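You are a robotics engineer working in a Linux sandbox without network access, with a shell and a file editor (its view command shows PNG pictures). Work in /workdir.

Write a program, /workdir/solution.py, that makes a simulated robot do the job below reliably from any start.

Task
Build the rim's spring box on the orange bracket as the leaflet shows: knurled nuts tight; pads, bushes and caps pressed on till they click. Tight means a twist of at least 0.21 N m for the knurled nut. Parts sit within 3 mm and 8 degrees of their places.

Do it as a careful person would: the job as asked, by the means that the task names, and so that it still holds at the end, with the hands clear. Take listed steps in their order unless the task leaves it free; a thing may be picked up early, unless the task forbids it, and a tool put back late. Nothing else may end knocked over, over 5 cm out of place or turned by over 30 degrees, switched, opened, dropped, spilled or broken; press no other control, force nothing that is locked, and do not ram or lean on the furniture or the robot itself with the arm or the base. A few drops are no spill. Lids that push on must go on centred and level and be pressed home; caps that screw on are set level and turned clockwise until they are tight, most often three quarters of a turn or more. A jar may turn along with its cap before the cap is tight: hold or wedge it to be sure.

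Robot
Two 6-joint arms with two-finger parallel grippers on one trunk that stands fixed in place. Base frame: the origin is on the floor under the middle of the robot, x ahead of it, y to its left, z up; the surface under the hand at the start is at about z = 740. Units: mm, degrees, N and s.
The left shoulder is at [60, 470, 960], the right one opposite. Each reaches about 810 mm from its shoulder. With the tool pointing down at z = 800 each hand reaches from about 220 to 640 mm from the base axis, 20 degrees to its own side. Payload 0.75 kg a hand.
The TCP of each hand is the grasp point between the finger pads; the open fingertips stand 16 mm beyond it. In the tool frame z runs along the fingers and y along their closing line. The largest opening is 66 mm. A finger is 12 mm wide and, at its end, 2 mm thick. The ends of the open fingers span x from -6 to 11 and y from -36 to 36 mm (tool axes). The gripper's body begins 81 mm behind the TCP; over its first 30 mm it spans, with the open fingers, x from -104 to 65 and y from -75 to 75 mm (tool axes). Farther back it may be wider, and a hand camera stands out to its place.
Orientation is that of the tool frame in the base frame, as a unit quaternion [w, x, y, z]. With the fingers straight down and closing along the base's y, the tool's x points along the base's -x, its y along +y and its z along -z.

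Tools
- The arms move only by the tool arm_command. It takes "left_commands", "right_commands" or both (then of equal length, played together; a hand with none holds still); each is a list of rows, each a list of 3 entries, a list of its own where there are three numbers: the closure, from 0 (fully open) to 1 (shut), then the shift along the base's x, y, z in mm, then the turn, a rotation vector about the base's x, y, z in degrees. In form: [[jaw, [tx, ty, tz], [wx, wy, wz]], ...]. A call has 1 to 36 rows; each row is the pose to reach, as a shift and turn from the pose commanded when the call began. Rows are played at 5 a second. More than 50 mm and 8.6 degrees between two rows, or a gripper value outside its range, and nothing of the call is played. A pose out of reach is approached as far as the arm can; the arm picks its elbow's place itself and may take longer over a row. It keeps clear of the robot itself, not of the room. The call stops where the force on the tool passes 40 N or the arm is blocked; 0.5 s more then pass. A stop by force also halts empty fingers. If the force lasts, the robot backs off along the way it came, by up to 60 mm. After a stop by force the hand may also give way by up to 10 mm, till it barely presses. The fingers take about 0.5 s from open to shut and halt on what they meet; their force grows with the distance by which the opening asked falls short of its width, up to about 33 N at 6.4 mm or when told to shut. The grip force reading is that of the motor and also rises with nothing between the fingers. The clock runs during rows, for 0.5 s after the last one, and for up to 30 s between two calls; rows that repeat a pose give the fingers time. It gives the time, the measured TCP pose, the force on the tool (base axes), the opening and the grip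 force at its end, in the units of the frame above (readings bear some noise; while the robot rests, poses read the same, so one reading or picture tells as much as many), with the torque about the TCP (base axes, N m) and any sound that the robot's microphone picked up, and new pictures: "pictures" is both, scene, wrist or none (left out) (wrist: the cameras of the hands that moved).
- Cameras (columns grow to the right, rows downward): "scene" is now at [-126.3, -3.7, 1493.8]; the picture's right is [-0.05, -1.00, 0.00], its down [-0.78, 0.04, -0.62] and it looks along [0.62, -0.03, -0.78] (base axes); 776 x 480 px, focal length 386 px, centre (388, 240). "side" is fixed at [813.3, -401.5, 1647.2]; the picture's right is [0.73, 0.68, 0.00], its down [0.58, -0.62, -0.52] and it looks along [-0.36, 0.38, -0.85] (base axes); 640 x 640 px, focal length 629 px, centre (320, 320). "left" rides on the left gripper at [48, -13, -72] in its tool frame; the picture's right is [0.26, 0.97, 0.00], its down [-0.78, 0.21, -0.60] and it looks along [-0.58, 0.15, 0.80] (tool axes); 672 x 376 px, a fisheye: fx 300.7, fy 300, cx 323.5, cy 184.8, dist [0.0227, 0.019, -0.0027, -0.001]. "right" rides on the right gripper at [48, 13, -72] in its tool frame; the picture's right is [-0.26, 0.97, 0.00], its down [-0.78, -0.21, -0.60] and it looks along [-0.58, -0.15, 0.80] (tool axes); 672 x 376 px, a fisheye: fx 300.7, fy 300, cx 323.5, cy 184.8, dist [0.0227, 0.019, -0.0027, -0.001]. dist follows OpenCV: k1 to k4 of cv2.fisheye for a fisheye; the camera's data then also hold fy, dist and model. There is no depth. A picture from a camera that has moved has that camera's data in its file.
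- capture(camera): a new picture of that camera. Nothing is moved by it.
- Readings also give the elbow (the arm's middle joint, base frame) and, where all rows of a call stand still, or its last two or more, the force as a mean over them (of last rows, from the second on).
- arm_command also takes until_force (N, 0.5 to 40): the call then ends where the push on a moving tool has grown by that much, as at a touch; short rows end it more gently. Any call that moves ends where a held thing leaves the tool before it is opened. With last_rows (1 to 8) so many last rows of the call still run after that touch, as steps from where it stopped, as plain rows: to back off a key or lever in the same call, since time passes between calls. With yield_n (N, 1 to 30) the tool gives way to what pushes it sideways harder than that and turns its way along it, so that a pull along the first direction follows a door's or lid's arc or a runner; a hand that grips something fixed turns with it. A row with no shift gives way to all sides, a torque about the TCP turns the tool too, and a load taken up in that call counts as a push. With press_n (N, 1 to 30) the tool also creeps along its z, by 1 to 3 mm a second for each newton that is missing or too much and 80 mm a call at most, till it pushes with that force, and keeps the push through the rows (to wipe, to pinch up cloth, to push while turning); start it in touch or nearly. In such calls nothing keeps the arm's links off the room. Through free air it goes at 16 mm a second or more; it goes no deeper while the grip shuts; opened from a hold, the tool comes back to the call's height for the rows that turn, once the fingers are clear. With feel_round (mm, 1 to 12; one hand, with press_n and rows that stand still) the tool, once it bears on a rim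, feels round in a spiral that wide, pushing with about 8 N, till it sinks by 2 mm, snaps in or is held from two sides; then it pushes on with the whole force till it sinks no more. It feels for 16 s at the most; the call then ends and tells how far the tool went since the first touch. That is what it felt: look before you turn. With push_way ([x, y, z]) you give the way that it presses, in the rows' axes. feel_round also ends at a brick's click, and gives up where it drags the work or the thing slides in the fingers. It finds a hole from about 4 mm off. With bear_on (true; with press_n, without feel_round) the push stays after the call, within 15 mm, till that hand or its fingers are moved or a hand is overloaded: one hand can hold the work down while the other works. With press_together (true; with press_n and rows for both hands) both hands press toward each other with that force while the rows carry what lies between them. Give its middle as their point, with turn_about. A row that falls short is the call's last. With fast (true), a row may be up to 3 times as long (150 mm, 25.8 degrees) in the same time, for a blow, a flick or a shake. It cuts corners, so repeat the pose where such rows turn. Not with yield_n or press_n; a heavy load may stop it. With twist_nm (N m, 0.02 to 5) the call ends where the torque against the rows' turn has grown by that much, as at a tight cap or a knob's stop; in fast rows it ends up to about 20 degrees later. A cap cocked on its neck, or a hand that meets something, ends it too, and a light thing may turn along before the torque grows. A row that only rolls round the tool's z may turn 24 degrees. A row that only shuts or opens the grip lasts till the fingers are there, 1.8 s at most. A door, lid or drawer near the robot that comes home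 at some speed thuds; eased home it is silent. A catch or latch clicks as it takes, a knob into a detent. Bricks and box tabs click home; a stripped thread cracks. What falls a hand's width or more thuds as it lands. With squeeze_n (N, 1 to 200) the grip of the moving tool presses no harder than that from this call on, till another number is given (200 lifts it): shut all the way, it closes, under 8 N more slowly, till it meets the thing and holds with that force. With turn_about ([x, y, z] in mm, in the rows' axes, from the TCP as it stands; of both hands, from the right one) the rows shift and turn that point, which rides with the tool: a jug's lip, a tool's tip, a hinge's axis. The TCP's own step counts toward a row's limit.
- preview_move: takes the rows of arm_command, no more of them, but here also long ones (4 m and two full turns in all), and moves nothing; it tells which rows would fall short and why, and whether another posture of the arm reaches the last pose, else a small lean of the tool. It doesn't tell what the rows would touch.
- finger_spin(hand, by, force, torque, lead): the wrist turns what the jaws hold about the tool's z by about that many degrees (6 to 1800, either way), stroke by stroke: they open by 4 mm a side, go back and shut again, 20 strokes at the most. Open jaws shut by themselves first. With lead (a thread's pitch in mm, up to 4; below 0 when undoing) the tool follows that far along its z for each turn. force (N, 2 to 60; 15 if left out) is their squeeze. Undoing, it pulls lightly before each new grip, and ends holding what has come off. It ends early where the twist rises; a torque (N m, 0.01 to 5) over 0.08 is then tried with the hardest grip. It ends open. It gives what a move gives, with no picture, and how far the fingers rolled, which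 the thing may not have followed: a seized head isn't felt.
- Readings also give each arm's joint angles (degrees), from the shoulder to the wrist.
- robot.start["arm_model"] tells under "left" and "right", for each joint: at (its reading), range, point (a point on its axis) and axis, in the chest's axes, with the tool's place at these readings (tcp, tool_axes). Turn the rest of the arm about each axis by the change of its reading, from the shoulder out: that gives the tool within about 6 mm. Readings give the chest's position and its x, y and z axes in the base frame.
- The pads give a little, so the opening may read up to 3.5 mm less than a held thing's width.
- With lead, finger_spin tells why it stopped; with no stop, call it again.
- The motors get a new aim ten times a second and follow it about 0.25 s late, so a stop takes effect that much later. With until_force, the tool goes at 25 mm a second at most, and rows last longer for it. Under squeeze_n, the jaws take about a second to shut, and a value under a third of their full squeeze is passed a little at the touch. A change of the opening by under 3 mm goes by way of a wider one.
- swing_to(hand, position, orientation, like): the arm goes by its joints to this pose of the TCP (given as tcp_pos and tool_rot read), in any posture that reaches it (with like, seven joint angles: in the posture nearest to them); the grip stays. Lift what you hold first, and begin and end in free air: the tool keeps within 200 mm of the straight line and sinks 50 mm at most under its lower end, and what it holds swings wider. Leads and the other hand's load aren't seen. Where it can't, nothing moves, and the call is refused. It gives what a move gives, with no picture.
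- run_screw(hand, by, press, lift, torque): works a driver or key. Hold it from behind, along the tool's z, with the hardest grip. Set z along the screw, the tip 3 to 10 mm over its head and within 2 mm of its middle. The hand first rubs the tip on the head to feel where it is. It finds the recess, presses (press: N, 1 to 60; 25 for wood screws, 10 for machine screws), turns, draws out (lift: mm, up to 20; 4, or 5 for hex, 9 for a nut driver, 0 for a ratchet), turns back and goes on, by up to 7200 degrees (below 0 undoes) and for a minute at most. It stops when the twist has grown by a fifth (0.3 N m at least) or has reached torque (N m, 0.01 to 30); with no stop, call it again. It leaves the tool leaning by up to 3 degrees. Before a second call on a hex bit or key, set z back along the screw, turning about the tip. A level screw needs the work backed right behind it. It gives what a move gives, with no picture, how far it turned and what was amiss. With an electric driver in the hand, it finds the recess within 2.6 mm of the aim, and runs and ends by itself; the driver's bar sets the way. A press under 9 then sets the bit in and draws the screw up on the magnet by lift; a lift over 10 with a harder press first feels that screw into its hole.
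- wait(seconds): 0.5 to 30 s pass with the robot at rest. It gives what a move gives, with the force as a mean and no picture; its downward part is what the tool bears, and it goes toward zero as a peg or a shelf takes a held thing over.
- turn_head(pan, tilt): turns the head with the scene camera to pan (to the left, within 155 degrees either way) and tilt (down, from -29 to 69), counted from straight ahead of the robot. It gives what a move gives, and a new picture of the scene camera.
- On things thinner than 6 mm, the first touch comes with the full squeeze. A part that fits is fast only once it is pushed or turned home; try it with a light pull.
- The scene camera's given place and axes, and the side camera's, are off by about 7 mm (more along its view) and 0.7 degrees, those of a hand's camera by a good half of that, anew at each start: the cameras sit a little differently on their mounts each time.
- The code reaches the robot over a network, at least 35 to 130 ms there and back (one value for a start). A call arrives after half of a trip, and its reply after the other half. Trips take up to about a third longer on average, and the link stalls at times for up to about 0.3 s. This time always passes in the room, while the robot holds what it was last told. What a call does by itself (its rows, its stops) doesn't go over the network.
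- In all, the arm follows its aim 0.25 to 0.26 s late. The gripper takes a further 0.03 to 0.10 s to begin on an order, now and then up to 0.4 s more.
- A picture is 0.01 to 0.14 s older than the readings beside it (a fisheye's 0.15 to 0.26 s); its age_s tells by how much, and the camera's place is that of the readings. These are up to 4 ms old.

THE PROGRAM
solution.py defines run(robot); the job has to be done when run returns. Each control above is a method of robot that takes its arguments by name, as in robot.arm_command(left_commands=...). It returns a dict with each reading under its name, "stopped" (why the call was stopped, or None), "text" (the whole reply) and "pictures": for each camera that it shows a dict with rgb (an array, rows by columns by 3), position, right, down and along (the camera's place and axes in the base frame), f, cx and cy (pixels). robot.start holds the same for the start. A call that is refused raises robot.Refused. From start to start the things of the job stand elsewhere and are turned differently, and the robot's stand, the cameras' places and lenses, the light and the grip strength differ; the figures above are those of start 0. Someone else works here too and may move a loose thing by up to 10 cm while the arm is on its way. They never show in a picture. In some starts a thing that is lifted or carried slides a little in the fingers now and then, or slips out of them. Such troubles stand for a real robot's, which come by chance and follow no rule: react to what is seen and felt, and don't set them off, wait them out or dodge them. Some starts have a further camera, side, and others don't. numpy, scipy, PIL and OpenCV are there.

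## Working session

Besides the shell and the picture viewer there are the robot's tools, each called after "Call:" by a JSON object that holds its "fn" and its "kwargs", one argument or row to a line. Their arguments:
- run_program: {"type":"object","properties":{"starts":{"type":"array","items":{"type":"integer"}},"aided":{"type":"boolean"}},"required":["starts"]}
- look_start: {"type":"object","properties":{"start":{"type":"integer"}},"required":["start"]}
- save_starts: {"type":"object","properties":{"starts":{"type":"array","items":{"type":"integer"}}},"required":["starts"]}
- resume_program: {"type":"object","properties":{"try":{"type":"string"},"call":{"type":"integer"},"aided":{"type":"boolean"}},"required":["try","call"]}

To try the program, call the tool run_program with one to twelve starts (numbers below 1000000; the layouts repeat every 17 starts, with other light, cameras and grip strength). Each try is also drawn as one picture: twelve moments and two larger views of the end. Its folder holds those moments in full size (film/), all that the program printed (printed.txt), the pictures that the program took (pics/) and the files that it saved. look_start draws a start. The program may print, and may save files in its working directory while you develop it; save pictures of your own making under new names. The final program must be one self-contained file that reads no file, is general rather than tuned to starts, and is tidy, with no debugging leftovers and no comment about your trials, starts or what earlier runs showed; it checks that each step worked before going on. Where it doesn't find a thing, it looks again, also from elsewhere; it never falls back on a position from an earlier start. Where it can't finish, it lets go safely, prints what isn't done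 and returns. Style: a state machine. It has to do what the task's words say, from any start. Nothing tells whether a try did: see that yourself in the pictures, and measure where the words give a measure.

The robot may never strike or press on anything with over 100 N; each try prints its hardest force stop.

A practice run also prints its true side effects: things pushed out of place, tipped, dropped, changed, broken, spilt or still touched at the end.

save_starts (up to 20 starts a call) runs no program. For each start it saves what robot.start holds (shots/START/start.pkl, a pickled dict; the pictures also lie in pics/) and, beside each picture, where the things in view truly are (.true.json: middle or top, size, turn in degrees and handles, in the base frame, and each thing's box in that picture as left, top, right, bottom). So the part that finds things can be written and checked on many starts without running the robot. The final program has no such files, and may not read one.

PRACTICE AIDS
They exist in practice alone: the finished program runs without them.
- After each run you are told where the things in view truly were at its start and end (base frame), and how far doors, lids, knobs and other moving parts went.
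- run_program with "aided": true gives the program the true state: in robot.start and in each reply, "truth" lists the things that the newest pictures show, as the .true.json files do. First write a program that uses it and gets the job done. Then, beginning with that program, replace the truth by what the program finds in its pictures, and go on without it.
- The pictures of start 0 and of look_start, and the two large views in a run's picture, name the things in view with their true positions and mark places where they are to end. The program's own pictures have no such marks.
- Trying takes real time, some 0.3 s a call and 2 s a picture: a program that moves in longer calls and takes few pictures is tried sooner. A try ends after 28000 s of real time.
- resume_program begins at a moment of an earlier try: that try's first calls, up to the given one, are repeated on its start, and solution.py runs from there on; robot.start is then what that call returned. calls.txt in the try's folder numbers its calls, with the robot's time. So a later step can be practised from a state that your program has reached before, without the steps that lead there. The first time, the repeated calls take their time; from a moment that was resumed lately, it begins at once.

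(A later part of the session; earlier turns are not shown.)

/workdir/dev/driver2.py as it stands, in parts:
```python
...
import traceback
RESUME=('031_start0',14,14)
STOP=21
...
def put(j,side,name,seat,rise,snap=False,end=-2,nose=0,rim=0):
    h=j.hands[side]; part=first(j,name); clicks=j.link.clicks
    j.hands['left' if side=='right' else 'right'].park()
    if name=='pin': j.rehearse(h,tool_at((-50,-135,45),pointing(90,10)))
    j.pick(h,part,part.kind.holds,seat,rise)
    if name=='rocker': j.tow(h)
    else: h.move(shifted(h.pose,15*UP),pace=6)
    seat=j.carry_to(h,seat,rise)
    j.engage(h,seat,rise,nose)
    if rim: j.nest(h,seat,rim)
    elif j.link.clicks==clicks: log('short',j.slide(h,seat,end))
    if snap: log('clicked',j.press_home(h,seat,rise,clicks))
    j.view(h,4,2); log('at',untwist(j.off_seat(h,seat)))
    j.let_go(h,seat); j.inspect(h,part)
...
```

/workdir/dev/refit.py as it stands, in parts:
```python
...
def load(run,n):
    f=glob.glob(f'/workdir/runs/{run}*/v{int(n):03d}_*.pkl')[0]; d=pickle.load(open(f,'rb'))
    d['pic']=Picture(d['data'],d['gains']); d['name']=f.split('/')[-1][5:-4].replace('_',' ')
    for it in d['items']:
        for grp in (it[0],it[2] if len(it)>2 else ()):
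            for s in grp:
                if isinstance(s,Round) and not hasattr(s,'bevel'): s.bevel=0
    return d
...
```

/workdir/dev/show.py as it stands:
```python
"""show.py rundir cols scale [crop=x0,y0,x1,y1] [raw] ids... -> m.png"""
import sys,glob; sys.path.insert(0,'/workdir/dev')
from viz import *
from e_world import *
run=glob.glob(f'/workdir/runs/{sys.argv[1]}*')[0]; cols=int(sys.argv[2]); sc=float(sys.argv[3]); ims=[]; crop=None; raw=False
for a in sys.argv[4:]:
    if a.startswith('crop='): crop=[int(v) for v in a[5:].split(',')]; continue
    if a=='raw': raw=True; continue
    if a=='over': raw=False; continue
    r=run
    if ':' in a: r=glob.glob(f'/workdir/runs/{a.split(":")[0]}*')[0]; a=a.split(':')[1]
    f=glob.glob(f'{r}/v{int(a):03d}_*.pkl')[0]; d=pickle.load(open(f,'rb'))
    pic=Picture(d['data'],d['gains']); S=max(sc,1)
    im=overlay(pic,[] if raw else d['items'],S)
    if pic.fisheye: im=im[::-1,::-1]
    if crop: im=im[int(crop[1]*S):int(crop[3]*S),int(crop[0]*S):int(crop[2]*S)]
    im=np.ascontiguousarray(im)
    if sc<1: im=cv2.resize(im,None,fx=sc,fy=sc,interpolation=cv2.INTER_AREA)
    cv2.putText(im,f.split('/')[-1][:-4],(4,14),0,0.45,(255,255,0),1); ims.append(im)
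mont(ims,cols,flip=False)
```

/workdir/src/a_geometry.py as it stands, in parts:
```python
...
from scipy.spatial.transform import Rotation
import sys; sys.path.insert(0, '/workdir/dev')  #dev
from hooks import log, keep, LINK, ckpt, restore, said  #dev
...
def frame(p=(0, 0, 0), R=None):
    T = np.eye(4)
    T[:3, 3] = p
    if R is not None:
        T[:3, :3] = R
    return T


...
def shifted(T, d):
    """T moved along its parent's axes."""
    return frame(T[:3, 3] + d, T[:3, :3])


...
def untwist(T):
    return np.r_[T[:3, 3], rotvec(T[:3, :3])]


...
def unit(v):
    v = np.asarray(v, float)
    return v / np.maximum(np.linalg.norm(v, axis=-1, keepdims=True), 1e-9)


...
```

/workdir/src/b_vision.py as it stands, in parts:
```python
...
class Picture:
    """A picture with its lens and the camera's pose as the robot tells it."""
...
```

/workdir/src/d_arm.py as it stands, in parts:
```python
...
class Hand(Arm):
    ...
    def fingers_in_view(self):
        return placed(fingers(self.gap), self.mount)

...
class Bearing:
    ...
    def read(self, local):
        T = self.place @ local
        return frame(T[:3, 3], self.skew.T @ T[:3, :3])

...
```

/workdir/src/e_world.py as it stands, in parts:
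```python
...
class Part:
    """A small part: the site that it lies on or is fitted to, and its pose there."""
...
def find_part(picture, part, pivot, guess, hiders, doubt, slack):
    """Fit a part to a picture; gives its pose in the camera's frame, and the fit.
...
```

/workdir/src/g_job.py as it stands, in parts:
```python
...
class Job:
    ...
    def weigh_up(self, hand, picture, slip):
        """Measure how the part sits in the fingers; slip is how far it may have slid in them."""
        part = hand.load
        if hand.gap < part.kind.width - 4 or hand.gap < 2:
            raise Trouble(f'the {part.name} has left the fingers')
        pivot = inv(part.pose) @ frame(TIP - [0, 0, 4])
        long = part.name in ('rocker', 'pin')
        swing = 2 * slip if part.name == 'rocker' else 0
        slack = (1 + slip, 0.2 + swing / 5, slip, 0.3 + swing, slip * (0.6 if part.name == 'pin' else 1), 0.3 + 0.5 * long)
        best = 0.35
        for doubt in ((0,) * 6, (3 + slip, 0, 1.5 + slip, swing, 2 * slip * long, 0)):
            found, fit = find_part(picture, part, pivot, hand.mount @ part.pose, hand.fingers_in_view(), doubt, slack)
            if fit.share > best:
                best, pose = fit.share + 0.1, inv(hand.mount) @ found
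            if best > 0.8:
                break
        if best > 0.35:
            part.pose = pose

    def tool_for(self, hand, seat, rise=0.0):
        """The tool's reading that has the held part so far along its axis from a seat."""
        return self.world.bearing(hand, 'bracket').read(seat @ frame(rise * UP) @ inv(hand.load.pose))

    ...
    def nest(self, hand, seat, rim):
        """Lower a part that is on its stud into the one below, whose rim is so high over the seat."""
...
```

View /workdir/m.png

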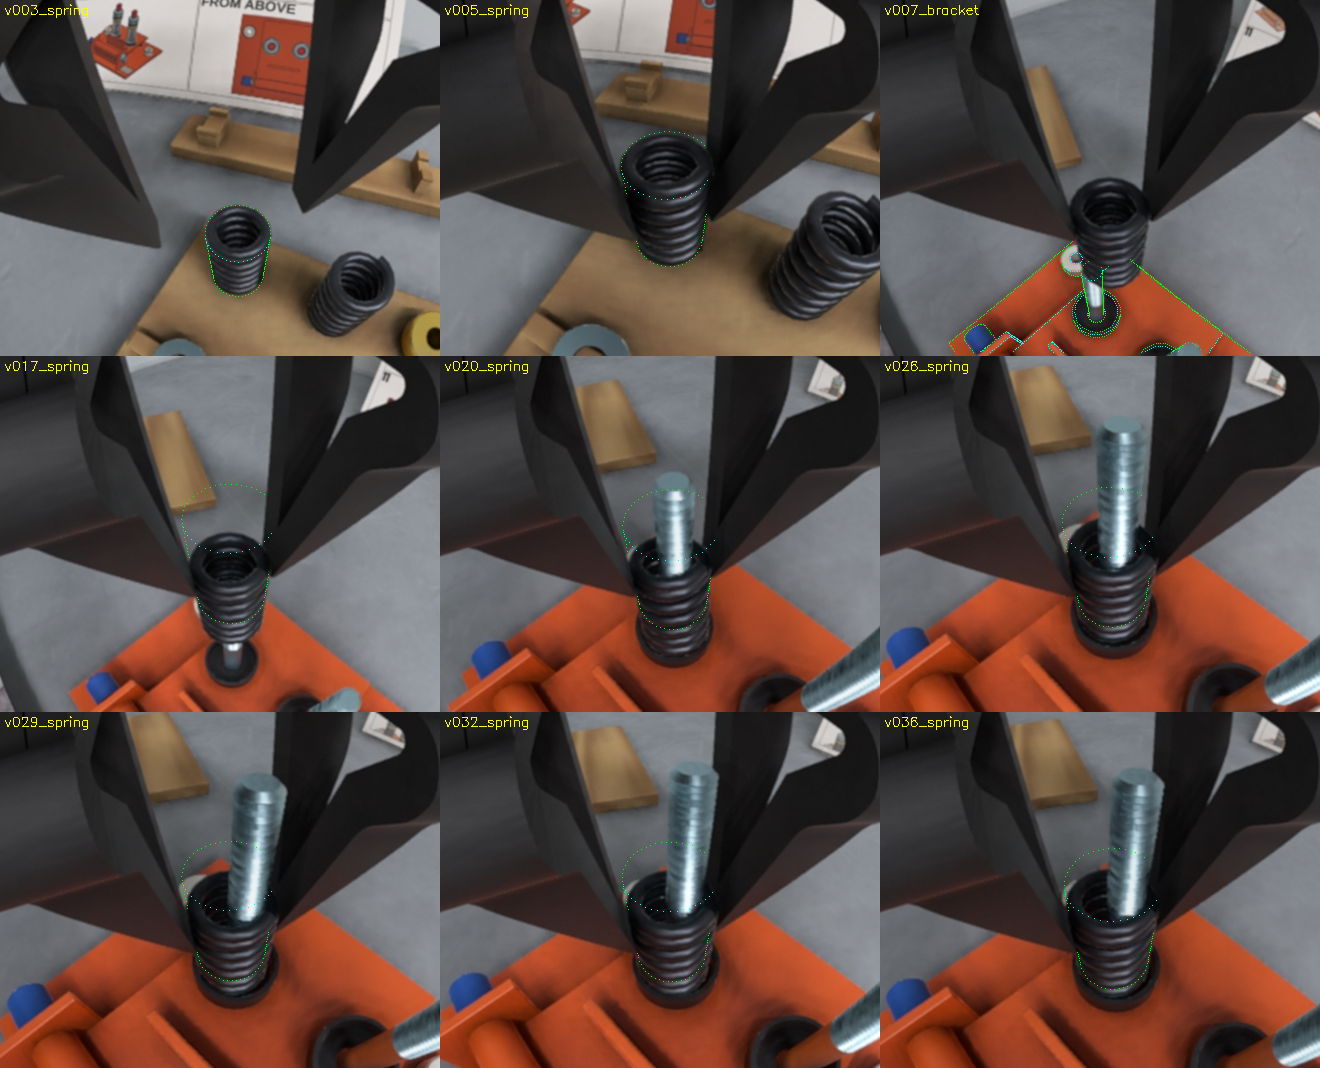

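```bash
cd /workdir; ls runs/031_start0 | grep -E "right_tray" | tr '\n' ' '; grep -E "#43[2-6]\]" runs/033_start0/log.txt | cut -c1-220
```

```text
v051_right_tray.pkl v052_right_tray.pkl v054_right_tray.pkl v067_right_tray.pkl v069_right_tray.pkl v082_right_tray.pkl v084_right_tray.pkl v094_right_tray.pkl v096_right_tray.pkl v110_right_tray.pkl v112_right_tray.pkl v123_right_tray.pkl v125_right_tray.pkl [ 740.7 #432]       play 5 cmd [28.1 54.1 55.9 -0.3 62.9 -4.6] q [27.8 53.3 57.3  1.  62.4 -5.2] sag [ 0.3 -0.1 -1.8 -1.4  0.6  0.8] 558 [2.0, 1.1, 5.2]
[ 740.7 #432] gap 24.6 33.4
[ 740.7 #432]   off [-0.8 -0.1 -1.8]
[ 740.7 #433]   sight right tray [ 1.2  0.1 -0.1 -0.1  0.1 -0.2] share 0.68 132 spread [0.21, 0.16, 0.35, 0.19, 0.25, 0.16] v004_right_tray
[ 740.7 #433]   off [-1.8 -1.1 -1.4]
[ 740.7 #433]   part spring [-1.3 -0.   0.1  0.1 -0.2 -0. ] share 0.6 61 v005_spring
[ 740.7 #433]   part spring [-1.3 -0.   0.1  0.1 -0.2 -0. ] share 0.6 61 v006_spring
[ 743.0 #434]       play 6 cmd [28.1 51.  54.6 -0.6 65.  -4.4] q [27.8 51.9 56.3  0.8 64.3 -5.3] sag [ 0.3 -0.1 -1.8 -1.4  0.6  0.8] 560 [2.3, 1.5, -3.5]
[ 743.0 #434] place [ 2.6 -4.3 60. ] 2
[ 747.5 #435]       play 18 cmd [61.4 45.3 49.4 -1.5 80.7  2.9] q [61.2 45.2 49.1 -0.4 81.   2.2] sag [ 0.3 -0.  -1.2 -1.2  0.4  0.8] 573 [1.6, 0.6, 1.4]
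[ 747.5 #436]   sight bracket [-9.5  6.1 -1.   0.8  0.8  1.3] share 0.83 370 spread [0.18, 0.24, 0.58, 0.17, 0.15, 0.14] v007_bracket
[ 747.5 #436]   part spring [ 1.6 -0.1 -2.7  0.1  0.3  0. ] share 0.44 44 v008_spring
[ 747.5 #436]   part spring [ 3.7  0.3  2.9 -0.1  1.  -0. ] share 0.5 53 v009_spring
[ 747.5 #436]     settle [ 6.2 -6.2 18.4] 9.9 17.9 tilt 2.2
```

```bash
cd /workdir; python3 dev/show.py 031 3 1 raw 67 82 94 110 123 125
```

```text
(no output)
```

View /workdir/m.png

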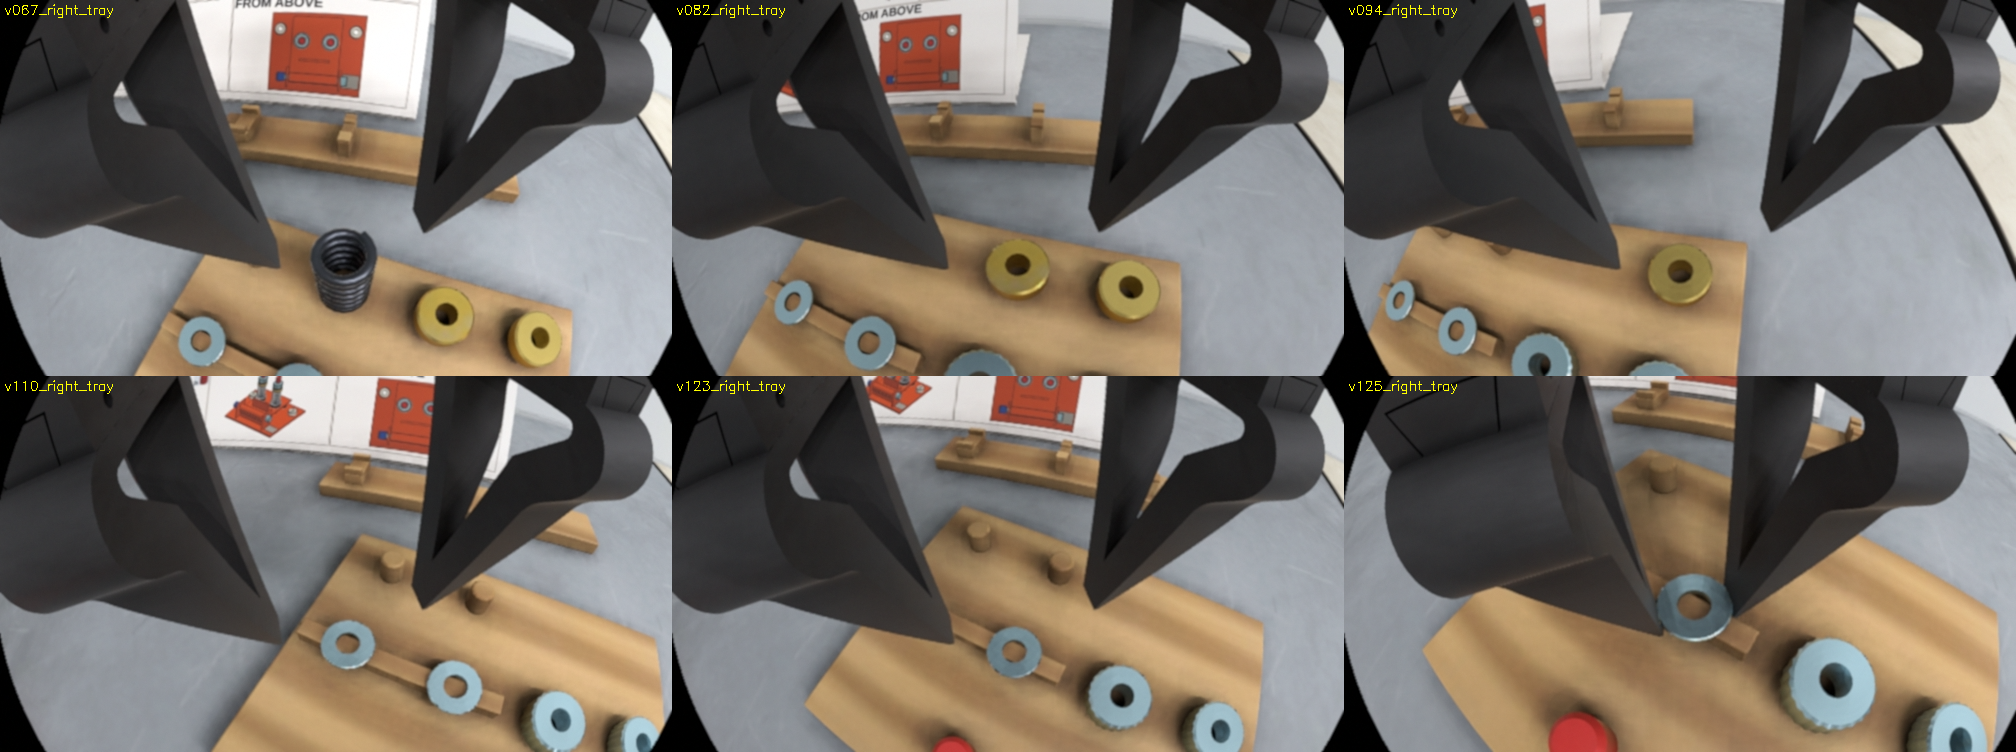

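```bash
cd /workdir; python3 - <<'E'
s=open('src/g_job.py').read()
old=s[s.index("        best = 0.35\n        for doubt in ((0,) * 6"):s.index("    def tool_for(")]
new='''        search = (3 + slip, 0, 1.5 + slip, swing, 2 * slip * long, 0)
        down = unit(hand.pose[2, :3] * [-1, 0, -1])
        trials = [(0, (0,) * 6), (0, search)] + [(slid, search) for slid in range(6, 31, 6) if slip >= 2]
        best, pose = 0.35, part.pose
        for slid, doubt in trials:
            guess = hand.mount @ shifted(part.pose, slid * down)
            found, fit = find_part(picture, part, pivot, guess, hand.fingers_in_view(), doubt, slack)
            if fit.share > best:
                best, pose = fit.share + 0.08, inv(hand.mount) @ found
            if best > 0.8:
                break
        log('  in hand', part.name, untwist(pose @ inv(part.pose)), round(best - 0.08, 2))  #dev
        part.pose = pose

'''
s=s.replace(old,new)
open('src/g_job.py','w').write(s)
E
cat > dev/t_slide.py <<'E'
import sys,glob,os; sys.path.insert(0,'/workdir/dev')
from viz import *
from e_world import *
run=glob.glob(f'/workdir/runs/{sys.argv[1]}*')[0]
os.chdir('/tmp')
for a in sys.argv[2:]:
    f=glob.glob(f'{run}/v{int(a):03d}_*.pkl')[0]; d=pickle.load(open(f,'rb')); pic=Picture(d['data'],d['gains'])
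    name=f.split('/')[-1][5:-4].replace('_',' '); part=Part(name,None,None)
    out=[]
    for slid in range(0,31,6):
        found,fit=find_part(pic,part,d['pivot'],d['guess']@frame((0,0,-slid)),d['items'][0][2],(5,0,3.5,0,0,0),(3,.2,2,.3,2,.3))
        out.append((slid,(inv(d['guess'])@found)[:3,3].round(1).tolist(),round(fit.share,2),fit.count))
    print(a,*out,sep='\n  ')
E
python3 dev/t_slide.py 033 5 8 17 | sed 's/np.float64//'
```

```text
5
  (0, [1.3, -0.1, 0.7], (0.64), 65)
  (6, [2.7, 0.0, -2.4], (0.77), 81)
  (12, [0.1, -0.0, -9.8], (0.39), 44)
  (18, [-0.1, -0.0, -17.0], (0.32), 40)
  (24, [-0.5, 0.0, -25.8], (0.27), 39)
  (30, [-0.0, -0.0, -29.1], (0.27), 40)
8
  (0, [-3.8, 0.3, -3.3], (0.5), 53)
  (6, [-4.8, 0.4, -10.5], (0.72), 84)
  (12, [-2.9, 0.3, -16.7], (0.96), 122)
  (18, [-2.7, 0.2, -17.5], (0.99), 126)
  (24, [-2.4, 0.1, -18.4], (1.0), 129)
  (30, [-0.6, 0.0, -23.8], (0.67), 91)
17
  (0, [-0.3, -0.0, 0.9], (0.38), 38)
  (6, [-2.0, 0.4, -8.6], (0.56), 61)
  (12, [-2.1, 0.5, -15.3], (0.69), 82)
  (18, [-1.5, 0.4, -19.5], (0.91), 115)
  (24, [-1.3, 0.2, -20.6], (0.91), 115)
  (30, [-1.3, 0.2, -25.4], (0.64), 87)
```

```bash
cd /workdir; sed -i 's/h.move(shifted(h.pose,15\*UP),pace=6)/h.move(shifted(h.pose,30*UP),pace=6)/' dev/driver2.py; cp dev/driver2.py solution.py
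```

```text
(no output)
```

Call:
{"fn": "resume_program", "kwargs": {
  "try": "031_start0",
  "call": 422
}}

```text
start 0: the program ran to its end; ended at 895 s after 84 calls; force stops 0; side effects: none; picture: runs/034_start0/film.png
truly, at the start (base frame, mm): rim bracket middle [587.0, 13.0, 794.0], turned -82.0 degrees; rocker plate middle [647.0, 245.0, 754.0], turned -95.0 degrees; hinge pin middle [671.0, -267.0, 770.0], turned 0.0 degrees; spring cup middle [471.0, 290.0, 757.0], turned -117.0 degrees; coil spring middle [574.0, -196.0, 774.0], turned -99.0 degrees; spring keeper middle [559.0, -295.0, 758.0], turned -99.0 degrees; keeper washer middle [521.0, -188.0, 761.0], turned -99.0 degrees; spring cup middle [448.0, 245.0, 757.0], turned -117.0 degrees; coil spring middle [566.0, -245.0, 774.0], turned -29.0 degrees; spring keeper middle [551.0, -344.0, 758.0], turned -99.0 degrees; keeper washer middle [514.0, -238.0, 761.0], turned -99.0 degrees; pin cap middle [670.0, -147.0, 770.0], turned 0.0 degrees; bump pad middle [447.0, 358.0, 760.0], turned -117.0 degrees; mounting bush middle [402.0, 269.0, 759.0], turned -117.0 degrees; knurled nut middle [507.0, -287.0, 758.0], turned -99.0 degrees; thread cap middle [463.0, -230.0, 759.0], turned -99.0 degrees
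truly, at the end (base frame, mm): rim bracket middle [308.0, 4.0, 794.0], turned -90.0 degrees; rocker plate middle [314.0, 5.0, 775.0], turned -90.0 degrees; hinge pin middle [259.0, 6.0, 771.0], turned 0.0 degrees; spring cup middle [330.0, -24.0, 770.0], turned -135.0 degrees; coil spring middle [331.0, 33.0, 791.0], turned -76.0 degrees; spring keeper middle [560.0, -290.0, 758.0], turned -99.0 degrees; keeper washer middle [521.0, -188.0, 761.0], turned -99.0 degrees; spring cup middle [331.0, 33.0, 770.0], turned -16.0 degrees; coil spring middle [329.0, -23.0, 791.0], turned 15.0 degrees; spring keeper middle [551.0, -344.0, 758.0], turned -99.0 degrees; keeper washer middle [514.0, -238.0, 761.0], turned -99.0 degrees; pin cap middle [259.0, 70.0, 771.0], turned 0.0 degrees; bump pad middle [366.0, -26.0, 753.0], turned 93.0 degrees; mounting bush middle [354.0, -70.0, 748.0], turned -130.0 degrees; knurled nut middle [507.0, -287.0, 758.0], turned -99.0 degrees; thread cap middle [463.0, -230.0, 759.0], turned -99.0 degrees
```

```bash
cd /workdir; W=150 ./L 034 . "survey|settle|play| part |sight br" | tail -90
```

```text
422 ==== STEP 14
425 sight right tray [-4.5 5.6 -2.5 1.7 -0.9 0.2] share 0.84 334 v001_right_tray
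425 hold spring tool [1.8 -4.8 42.] [12, 5, 7, 10]
427 sight right tray [1.8 0.2 1.2 -0.4 -0.4 -0.4] share 0.82 252 v002_right_tray
432 gap 24.4 33.1
432 off [-1.3 -0.5 -0.7]
433 sight right tray [1.2 -0. -0.2 -0.1 0.1 -0.3] share 0.7 137 v004_right_tray
433 off [-2.4 -1.8 -0.3]
433 in hand spring [-0.4 0. 0.1 0.1 -0.1 -0.] 0.62
434 place [2.6 -4.4 60.] 2
436 in hand spring [1.8 0.1 1.9 0. -1.8 -0.] 0.91
438 in hand spring [-0. 0.1 0. 0.1 -0. -0.] 0.88
438 line up 1.7 10.7 [0.2 -0. -0.5]
445 in hand spring [0. 0.1 0.1 0.1 -0. -0.] 0.91
445 line up 0.6 5.0 [0.3 -0.3 0.1]
446 dip [-1.7 0.3 74.7] [-3.6, -4.3, -0.1]
447 feed 53.3 [-1.6 -1.1 53.2] [-0.1 0.1 -0.] [0.4, 0.5, 1.2]
448 feed 31.9 [-1.5 -0.8 32.] [-0.1 0.1 -0.] [1.0, 0.5, 1.2]
449 feed 10.5 [-1.4 -0.7 11.2] [-0.2 0. -0.1] [0.4, 0.0, 1.1]
451 in hand spring [0.9 0.1 -0.6 0.1 0.9 -0.] 0.55
451 NEST dip [-4.3 0.5 6.8] [-0.5, -1.0, 8.8]
452 SAID the right tool went since the first touch: [0.2, 4.3, -7.3] | stopped in row 3 (right hand): it sank and bears again, or is held from two sid
453 in hand spring [-0.3 0.1 -1. -0. 0.7 -0.] 0.7
453 NEST felt [-1. 2.5 0.5] [-0.2, 1.7, 3.6]
454 in hand spring [0.2 0. -0.3 -0. 0.4 0.] 0.72
454 at [-1.3 2.4 0.9 -0.4 2.6 -0.7]
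458 INSPECT spring [-0.1 0.1 -0.6 -0.2 1.5 0.] 0.75
458 CKPT 15 call 458
458 ==== STEP 15
458 hold spring tool [0. 0. 36.] [1, 4, 7]
460 sight right tray [-1.4 0.2 0.5 0.4 0.9 0.4] share 0.79 285 v023_right_tray
464 gap 24.8 33.0
464 off [-0.9 0.3 -1.9]
465 sight right tray [1.2 0.8 0.2 -0.1 0.1 0.1] share 0.74 193 v025_right_tray
465 off [-2.4 0.3 -1.9]
465 in hand spring [0.7 -0. 0.2 0.1 -0.2 0.] 0.72
466 place [-0. 0.2 60.] 0
468 in hand spring [0.2 0.1 -0. 0.2 -1.4 0.] 0.88
471 in hand spring [0. 0. -0. 0.1 -0. 0.] 0.91
471 line up 1.5 13.6 [0.1 -0.6 -0.1]
475 in hand spring [0. 0. 0. 0.1 -0. 0.] 0.91
475 line up 0.7 6.4 [0.5 -0.1 -0.]
476 dip [-1. -0.7 74.6] [-3.4, -6.8, -1.1]
477 feed 53.2 [-1.1 -2.4 53.2] [0. 0.2 -0.2] [0.6, 0.5, 1.7]
478 feed 31.9 [-2. -2.6 31.3] [-0.1 0.3 -0.3] [1.5, 0.5, 1.1]
479 feed 10.5 [-3.1 -1.2 10.] [-0.1 0. -0.2] [0.2, -0.2, 1.6]
481 in hand spring [0.2 0. -0.1 0. 0.1 0.] 0.45
481 NEST dip [-3.8 -0.6 5.8] [2.2, 2.6, 7.8]
482 SAID the right tool went since the first touch: [-1.4, -1.6, -1.5]
483 in hand spring [-0.4 0. -1.2 0. 1.1 0.] 0.52
483 NEST felt [-5. -0.1 5.4] [-1.5, -3.6, 7.6]
485 feed 10.5 [-2.7 1.5 5.9] [-0.2 0.8 -0.1] [-0.2, 0.2, -2.0]
487 in hand spring [-0.6 -0.1 -0.2 -0. 0. 0.] 0.58
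487 NEST dip [-2.3 1.2 4.6] [-1.8, -3.5, 17.6]
488 SAID the right tool went since the first touch: [0.9, 1.8, -6.3] | stopped in row 3 (right hand): it sank and bears again, or is held from two sid
489 in hand spring [-0.1 0. -0.4 0. 0.1 0.] 0.68
489 NEST felt [-0.8 1.2 -1.3] [-2.2, -3.7, -0.5]
490 in hand spring [0.7 0. -0.8 -0. 1.5 -0.] 0.59
490 at [-2.9 1.3 -0.2 -0.6 4.9 -0.]
494 INSPECT spring [-0.2 0.5 -0.5 -1.5 -0.5 0.] 0.9
494 CKPT 16 call 494
494 ==== STEP 16
494 hold keeper tool [1.3 -4.9 30.] [7, 4, 7, 10]
496 sight right tray [0. -0.8 0.5 -0.3 0.4 -0.2] share 0.83 278 v056_right_tray
503 gap 26.9 33.3
503 off [0.1 -0.1 0.8]
504 sight right tray [-0.4 -0.2 -0.1 0. 0. -0.1] share 0.76 165 v058_right_tray
504 off [0.6 -0.1 0.9]
504 in hand keeper [-0.2 0. 0. -0. 0. 0.] 0.68
505 place [2.6 -4.5 60.] 2
506 SAID stopped in row 2 (right hand): the held thing left the tool; the commanded pose is now the measured one
506 Traceback (most recent call last):
 try: go(robot)
 log('==== STEP',k); STEPS[k](j); ckpt(j,k+1)
 *[lambda j,n=n,z=z,k=k,r=r:put(j,'right',n,frame((*STUDS[k],z)),108-z,rim=r) for n,z,r in (('spring',28.5,5.5),('keeper',67.5,6),('washer',80.5,0)) f
 seat=j.carry_to(h,seat,rise)
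 hand.travel(shifted(self.tool_for(hand, seat, rise + 12 * np.sign(rise)), (15 if known else 30) * UP))
 self.move(first, frame((first[:3, 3] + last[:3, 3]) / 2, halfway[:3, :3]), last, goal)
 self.drive(path[1:], learn)
 raise Trouble(f'the {self.side} arm was stopped: {stopped}')
d_arm.Trouble: the right arm was stopped: stopped in row 2 (right hand): the held thing left the tool; the commanded pose is now the measured one
```

```bash
cd /workdir; grep -E "#50[3-6]\]" runs/034_start0/log.txt | cut -c1-220; python3 dev/show.py 034 2 2 crop=200,100,500,376 57 59; tail -8 runs/034_start0/calls.txt; cat runs/034_start0/printed.txt | tail
```

```text
[ 891.1 #503]       play 5 cmd [18.5 45.1 75.1  1.5 54.4 -3. ] q [18.9 45.  76.   1.2 53.8 -2.2] sag [-0.4  0.1 -1.1  0.1  0.7 -0.4] 512 [-0.3, -0.3, -0.5]
[ 891.1 #503] gap 26.9 33.3
[ 891.1 #503]   off [ 0.1 -0.1  0.8]
[ 891.1 #504]   sight right tray [-0.4 -0.2 -0.1  0.   0.  -0.1] share 0.76 165 spread [0.1, 0.15, 0.15, 0.12, 0.2, 0.1] v058_right_tray
[ 891.1 #504]   off [ 0.6 -0.1  0.9]
[ 891.1 #504]   part keeper [-0.2  0.   0.  -0.   0.   0. ] share 0.68 64 v059_keeper
[ 891.1 #504]   part keeper [-0.2  0.   0.  -0.   0.   0. ] share 0.68 64 v060_keeper
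[ 891.1 #504]   in hand keeper [-0.2  0.   0.  -0.   0.   0. ] 0.68
[ 893.9 #505]       play 9 cmd [18.5 41.1 73.8  1.  58.4 -2.4] q [18.9 42.  74.8  1.1 57.4 -2.1] sag [-0.4  0.1 -1.1  0.1  0.7 -0.4] 515 [2.1, 1.2, -3.5]
[ 893.9 #505] place [ 2.6 -4.5 60. ] 2
[ 895.0 #506] SAID stopped in row 2 (right hand): the held thing left the tool; the commanded pose is now the measured one
[ 895.0 #506]       play 21 cmd [61.  46.4 50.5  1.6 79.4  0.8] q [18.9 41.9 74.6  0.8 57.6 -1.9] sag [-0.4  0.1 -0.5  0.1  0.7 -0.5] 516 [2.2, 1.5, 0.6]
[ 895.0 #506] Traceback (most recent call last):
499 884.5 s arm_command
500 885.7 s arm_command
501 888.1 s arm_command
502 889.3 s arm_command
503 891.1 s arm_command
504 891.1 s capture
505 893.9 s arm_command
506 895.0 s arm_command
```

View /workdir/m.png

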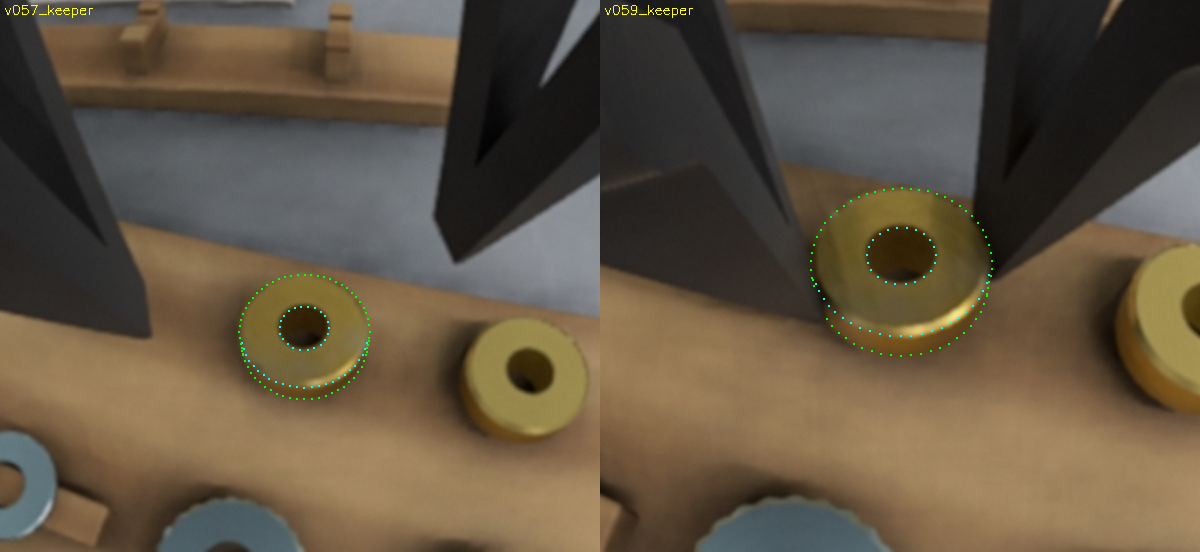

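```bash
cd /workdir
sed -i "s/RESUME=('031_start0',14,14)/RESUME=('034_start0',16,16)/" dev/driver2.py; cp dev/driver2.py solution.py
```

```text
(no output)
```

Call:
{"fn": "resume_program", "kwargs": {
  "try": "034_start0",
  "call": 494
}}

```text
start 0: the program ran to its end; ended at 1035 s after 83 calls; force stops 0; side effects: none; picture: runs/035_start0/film.png
truly, at the start (base frame, mm): rim bracket middle [587.0, 13.0, 794.0], turned -82.0 degrees; rocker plate middle [647.0, 245.0, 754.0], turned -95.0 degrees; hinge pin middle [671.0, -267.0, 770.0], turned 0.0 degrees; spring cup middle [471.0, 290.0, 757.0], turned -117.0 degrees; coil spring middle [574.0, -196.0, 774.0], turned -99.0 degrees; spring keeper middle [559.0, -295.0, 758.0], turned -99.0 degrees; keeper washer middle [521.0, -188.0, 761.0], turned -99.0 degrees; spring cup middle [448.0, 245.0, 757.0], turned -117.0 degrees; coil spring middle [566.0, -245.0, 774.0], turned -29.0 degrees; spring keeper middle [551.0, -344.0, 758.0], turned -99.0 degrees; keeper washer middle [514.0, -238.0, 761.0], turned -99.0 degrees; pin cap middle [670.0, -147.0, 770.0], turned 0.0 degrees; bump pad middle [447.0, 358.0, 760.0], turned -117.0 degrees; mounting bush middle [402.0, 269.0, 759.0], turned -117.0 degrees; knurled nut middle [507.0, -287.0, 758.0], turned -99.0 degrees; thread cap middle [463.0, -230.0, 759.0], turned -99.0 degrees
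truly, at the end (base frame, mm): rim bracket middle [309.0, -2.0, 794.0], turned -91.0 degrees; rocker plate middle [315.0, -1.0, 775.0], turned -91.0 degrees; hinge pin middle [260.0, 1.0, 771.0], turned -1.0 degrees; spring cup middle [330.0, -30.0, 770.0], turned -135.0 degrees; coil spring middle [332.0, 26.0, 791.0], turned -75.0 degrees; spring keeper middle [332.0, 26.0, 819.0], turned -56.0 degrees; keeper washer middle [332.0, 26.0, 826.0], turned -74.0 degrees; spring cup middle [332.0, 26.0, 770.0], turned -16.0 degrees; coil spring middle [329.0, -29.0, 791.0], turned 18.0 degrees; spring keeper middle [331.0, -30.0, 819.0], turned -37.0 degrees; keeper washer middle [512.0, -237.0, 761.0], turned -98.0 degrees; pin cap middle [261.0, 66.0, 771.0], turned -1.0 degrees; bump pad middle [367.0, -33.0, 753.0], turned 92.0 degrees; mounting bush middle [353.0, -76.0, 748.0], turned -131.0 degrees; knurled nut middle [505.0, -287.0, 758.0], turned -99.0 degrees; thread cap middle [461.0, -230.0, 759.0], turned -98.0 degrees
```

```bash
cd /workdir; W=150 ./L 035 . "survey|settle|play| part |sight br|in hand" | tail -90
```

```text
494 ==== STEP 16
494 hold keeper tool [1.3 -4.9 30.] [7, 4, 7, 10]
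496 sight right tray [-0.4 -1.3 0.2 -0.4 0.4 -0.3] share 0.79 291 v001_right_tray
503 gap 26.9 33.8
503 off [-1. -0.1 0.1]
504 sight right tray [0.2 0.1 -0. 0.1 -0. -0.] share 0.75 173 v003_right_tray
504 off [-1.2 -0.1 0.1]
505 place [2.6 -4.5 60.] 2
509 line up 1.9 9.1 [0. 0.2 0.3]
513 line up 0.6 7.4 [-0. -0.1 0.]
514 dip [0.8 -0.2 38.3] [-1.6, -3.1, 1.7]
515 push 5 1.8 [-0.8 -0.2 32.5] [-0. 1.3 0.] [0.0, 0.9, 1.8]
516 feed 11.0 [-1.1 -0.5 8.9] [-0.1 0.3 0.2] [0.4, 1.7, 2.1]
518 NEST dip [-1.3 -0.1 4.1] [-2.9, -5.2, 3.6]
519 SAID the right tool went since the first touch: [1.2, 2.2, -1.6]
520 NEST felt [-0.1 -0.2 2.5] [-1.5, -2.8, 9.6]
521 at [0.1 -0.2 2.3 -0. 2.2 0.5]
525 INSPECT keeper [1.4 0.1 5.6 0.1 1.2 0.] 0.59
525 CKPT 17 call 525
525 ==== STEP 17
525 hold keeper tool [0. 0. 24.] [1, 3, 6]
527 sight right tray [0.1 0.3 0.9 -0. 0.2 0.1] share 0.81 185 v027_right_tray
532 gap 26.5 33.2
532 off [0.5 0.4 1.2]
533 sight right tray [0. -0.2 -0.4 0.1 -0. 0.] share 0.86 91 v029_right_tray
533 off [0.6 0.1 1.6]
534 place [-0. 0. 60.] 0
539 line up 1.0 10.2 [0.5 0.3 0.1]
542 line up 0.6 6.6 [0.5 0.1 0.7]
543 dip [-0.2 0.1 37.9] [-1.2, -2.7, 1.2]
544 feed 24.4 [0.4 -0.6 27.2] [-0.1 -0.2 0.1] [5.1, 7.3, -1.3]
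545 feed 11.0 [0.2 -0. 12.3] [0. 0. -0.2] [0.6, 0.9, 2.1]
547 NEST dip [0.8 -0.2 3.4] [-0.5, -0.2, 1.5]
548 SAID the right tool went since the first touch: [1.8, -0.8, -0.8]
549 NEST felt [1.2 -0.6 0.9] [6.2, 14.8, 5.1]
550 at [1.1 -0.5 1.1 0.3 -0.4 0.4]
554 INSPECT keeper [2. 1.1 6.2 -0.7 1.4 0.] 0.65
554 CKPT 18 call 554
554 ==== STEP 18
554 hold washer tool [1.8 -4.8 42.] [4, 3, 9, 14]
556 sight right tray [-1.2 -0. -0.6 0. 0.1 0.] share 0.95 261 v062_right_tray
562 gap 22.3 32.8
562 off [0.7 0.5 2.1]
563 sight right tray [-1.6 -0.5 0.1 -0.1 -0.1 -0.] share 0.92 162 v064_right_tray
563 off [2.2 1.2 2.]
564 place [2.7 -4.7 60.] 1
569 line up 0.9 5.3 [0.5 0.5 0.]
571 line up 1.0 4.5 [0.6 0.4 0.3]
575 line up 0.2 3.2 [0.7 0.1 -0.1]
576 dip [-0.9 -0.4 24.8] [-1.9, -3.9, 1.3]
577 SAID stopped in row 6 (right hand): the held thing left the tool; the commanded pose is now the measured one
577 Traceback (most recent call last):
 try: go(robot)
 log('==== STEP',k); STEPS[k](j); ckpt(j,k+1)
 *[lambda j,n=n,z=z,k=k,r=r:put(j,'right',n,frame((*STUDS[k],z)),108-z,rim=r) for n,z,r in (('spring',28.5,5.5),('keeper',67.5,6),('washer',80.5,0)) f
 elif j.link.clicks==clicks: log('short',j.slide(h,seat,end))
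 at = self.feed(hand, seat, stop)
 hand.move(self.tool_for(hand, seat, rise), pace=5, learn=0)
 self.drive(path[1:], learn)
 raise Trouble(f'the {self.side} arm was stopped: {stopped}')
d_arm.Trouble: the right arm was stopped: stopped in row 6 (right hand): the held thing left the tool; the commanded pose is now the measured one
```

```bash
cd /workdir; ls runs/035_start0 | tr '\n' ' ' | cut -c1-1800; ls runs/035_start0/film; python3 dev/show.py 035 3 2 crop=200,60,480,376 25 60 raw 60 
```

```text
calls.txt ck_17.pkl ck_18.pkl film film.png log.txt pics printed.txt solution.py v001_right_tray.pkl v002_keeper.pkl v003_right_tray.pkl v004_keeper.pkl v005_keeper.pkl v006_bracket.pkl v007_keeper.pkl v008_bracket.pkl v009_keeper.pkl v010_bracket.pkl v011_keeper.pkl v012_bracket.pkl v013_keeper.pkl v014_bracket.pkl v015_keeper.pkl v016_keeper.pkl v017_bracket.pkl v018_keeper.pkl v019_keeper.pkl v020_keeper.pkl v021_keeper.pkl v022_keeper.pkl v023_keeper.pkl v024_keeper.pkl v025_bracket.pkl v026_keeper.pkl v027_right_tray.pkl v028_keeper.pkl v029_right_tray.pkl v030_keeper.pkl v031_keeper.pkl v032_bracket.pkl v033_keeper.pkl v034_keeper.pkl v035_keeper.pkl v036_keeper.pkl v037_keeper.pkl v038_keeper.pkl v039_keeper.pkl v040_bracket.pkl v041_keeper.pkl v042_keeper.pkl v043_bracket.pkl v044_keeper.pkl v045_keeper.pkl v046_bracket.pkl v047_keeper.pkl v048_keeper.pkl v049_bracket.pkl v050_keeper.pkl v051_keeper.pkl v052_bracket.pkl v053_keeper.pkl v054_keeper.pkl v055_keeper.pkl v056_keeper.pkl v057_keeper.pkl v058_keeper.pkl v059_keeper.pkl v060_bracket.pkl v061_keeper.pkl v062_right_tray.pkl v063_washer.pkl v064_right_tray.pkl v065_washer.pkl v066_bracket.pkl v067_washer.pkl v068_washer.pkl v069_washer.pkl v070_bracket.pkl v071_washer.pkl v072_bracket.pkl v073_washer.pkl v074_bracket.pkl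 v075_washer.pkl 
00_714s.png
01_753s.png
02_753s.png
03_795s.png
04_838s.png
05_838s.png
06_883s.png
07_883s.png
08_930s.png
09_990s.png
10_990s.png
11_1035s.png
```

View /workdir/m.png

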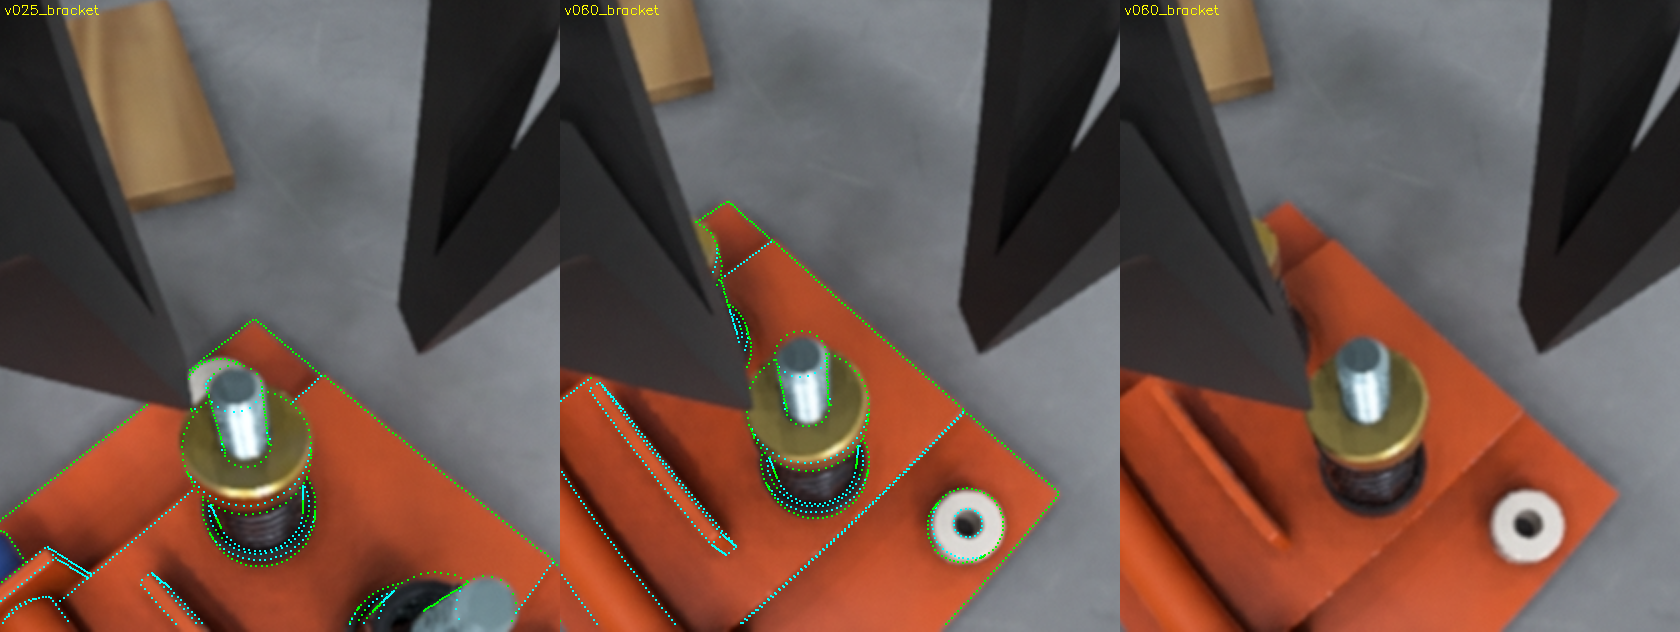

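```bash
cd /workdir; python3 - <<'E'
import json,glob
seen={}
for f in glob.glob('shots/*/pics/*.true.json'):
    d=json.load(open(f))
    for t in d['things']:
        seen.setdefault(t['name'],t)
print(d.keys())
for k,t in seen.items(): print(k,{a:b for a,b in t.items() if a not in('name','box')})
E
ls runs/002_start1/pics runs/003_start0/pics runs/004_start0/pics runs/005_start0/pics pics | head -80 | tr '\n' ' '
```

```text
dict_keys(['time_s', 'things'])
rim bracket {'centre': [578.0, 8.0, 794.0], 'size': [184.0, 156.0, 108.0], 'yaw': -91.0, 'tilt': 0, 'foot_top_z': [740.0, 848.0]}
rocker plate {'centre': [659.0, 203.0, 754.0], 'size': [96.0, 130.0, 28.0], 'yaw': -107.0, 'tilt': 0, 'foot_top_z': [740.0, 768.0]}
hinge pin {'centre': [609.0, -300.0, 770.0], 'size': [18.0, 18.0, 136.0], 'yaw': 17.0, 'tilt': 90, 'foot_top_z': [759.0, 780.0]}
spring cup {'centre': [470.0, 271.0, 757.0], 'size': [32.0, 32.0, 10.0], 'yaw': -63.0, 'tilt': 0, 'foot_top_z': [752.0, 762.0]}
coil spring {'centre': [427.0, -147.0, 774.0], 'size': [26.0, 26.0, 45.0], 'yaw': -70.0, 'tilt': 0, 'foot_top_z': [752.0, 797.0]}
spring keeper {'centre': [460.0, -241.0, 758.0], 'size': [28.0, 28.0, 13.0], 'yaw': -70.0, 'tilt': 0, 'foot_top_z': [752.0, 765.0]}
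keeper washer {'centre': [377.0, -165.0, 761.0], 'size': [24.0, 24.0, 2.0], 'yaw': -70.0, 'tilt': 0, 'foot_top_z': [760.0, 762.0]}
pin cap {'centre': [573.0, -186.0, 770.0], 'size': [18.0, 18.0, 17.0], 'yaw': 17.0, 'tilt': 90, 'foot_top_z': [759.0, 781.0]}
bump pad {'centre': [401.0, 292.0, 760.0], 'size': [22.0, 22.0, 16.0], 'yaw': -63.0, 'tilt': 0, 'foot_top_z': [752.0, 768.0]}
mounting bush {'centre': [446.0, 203.0, 759.0], 'size': [24.0, 24.0, 14.0], 'yaw': -63.0, 'tilt': 0, 'foot_top_z': [752.0, 766.0]}
knurled nut {'centre': [410.0, -259.0, 758.0], 'size': [28.0, 28.0, 12.0], 'yaw': -70.0, 'tilt': 0, 'foot_top_z': [752.0, 764.0]}
thread cap {'centre': [345.0, -230.0, 759.0], 'size': [16.0, 16.0, 15.0], 'yaw': -70.0, 'tilt': 0, 'foot_top_z': [752.0, 767.0]}
pics:  runs/002_start1/pics: 000_scene.png 000_side.png ls: cannot access 'runs/003_start0/pics': No such file or directory
ls: cannot access 'runs/004_start0/pics': No such file or directory
ls: cannot access 'runs/005_start0/pics': No such file or directory
```

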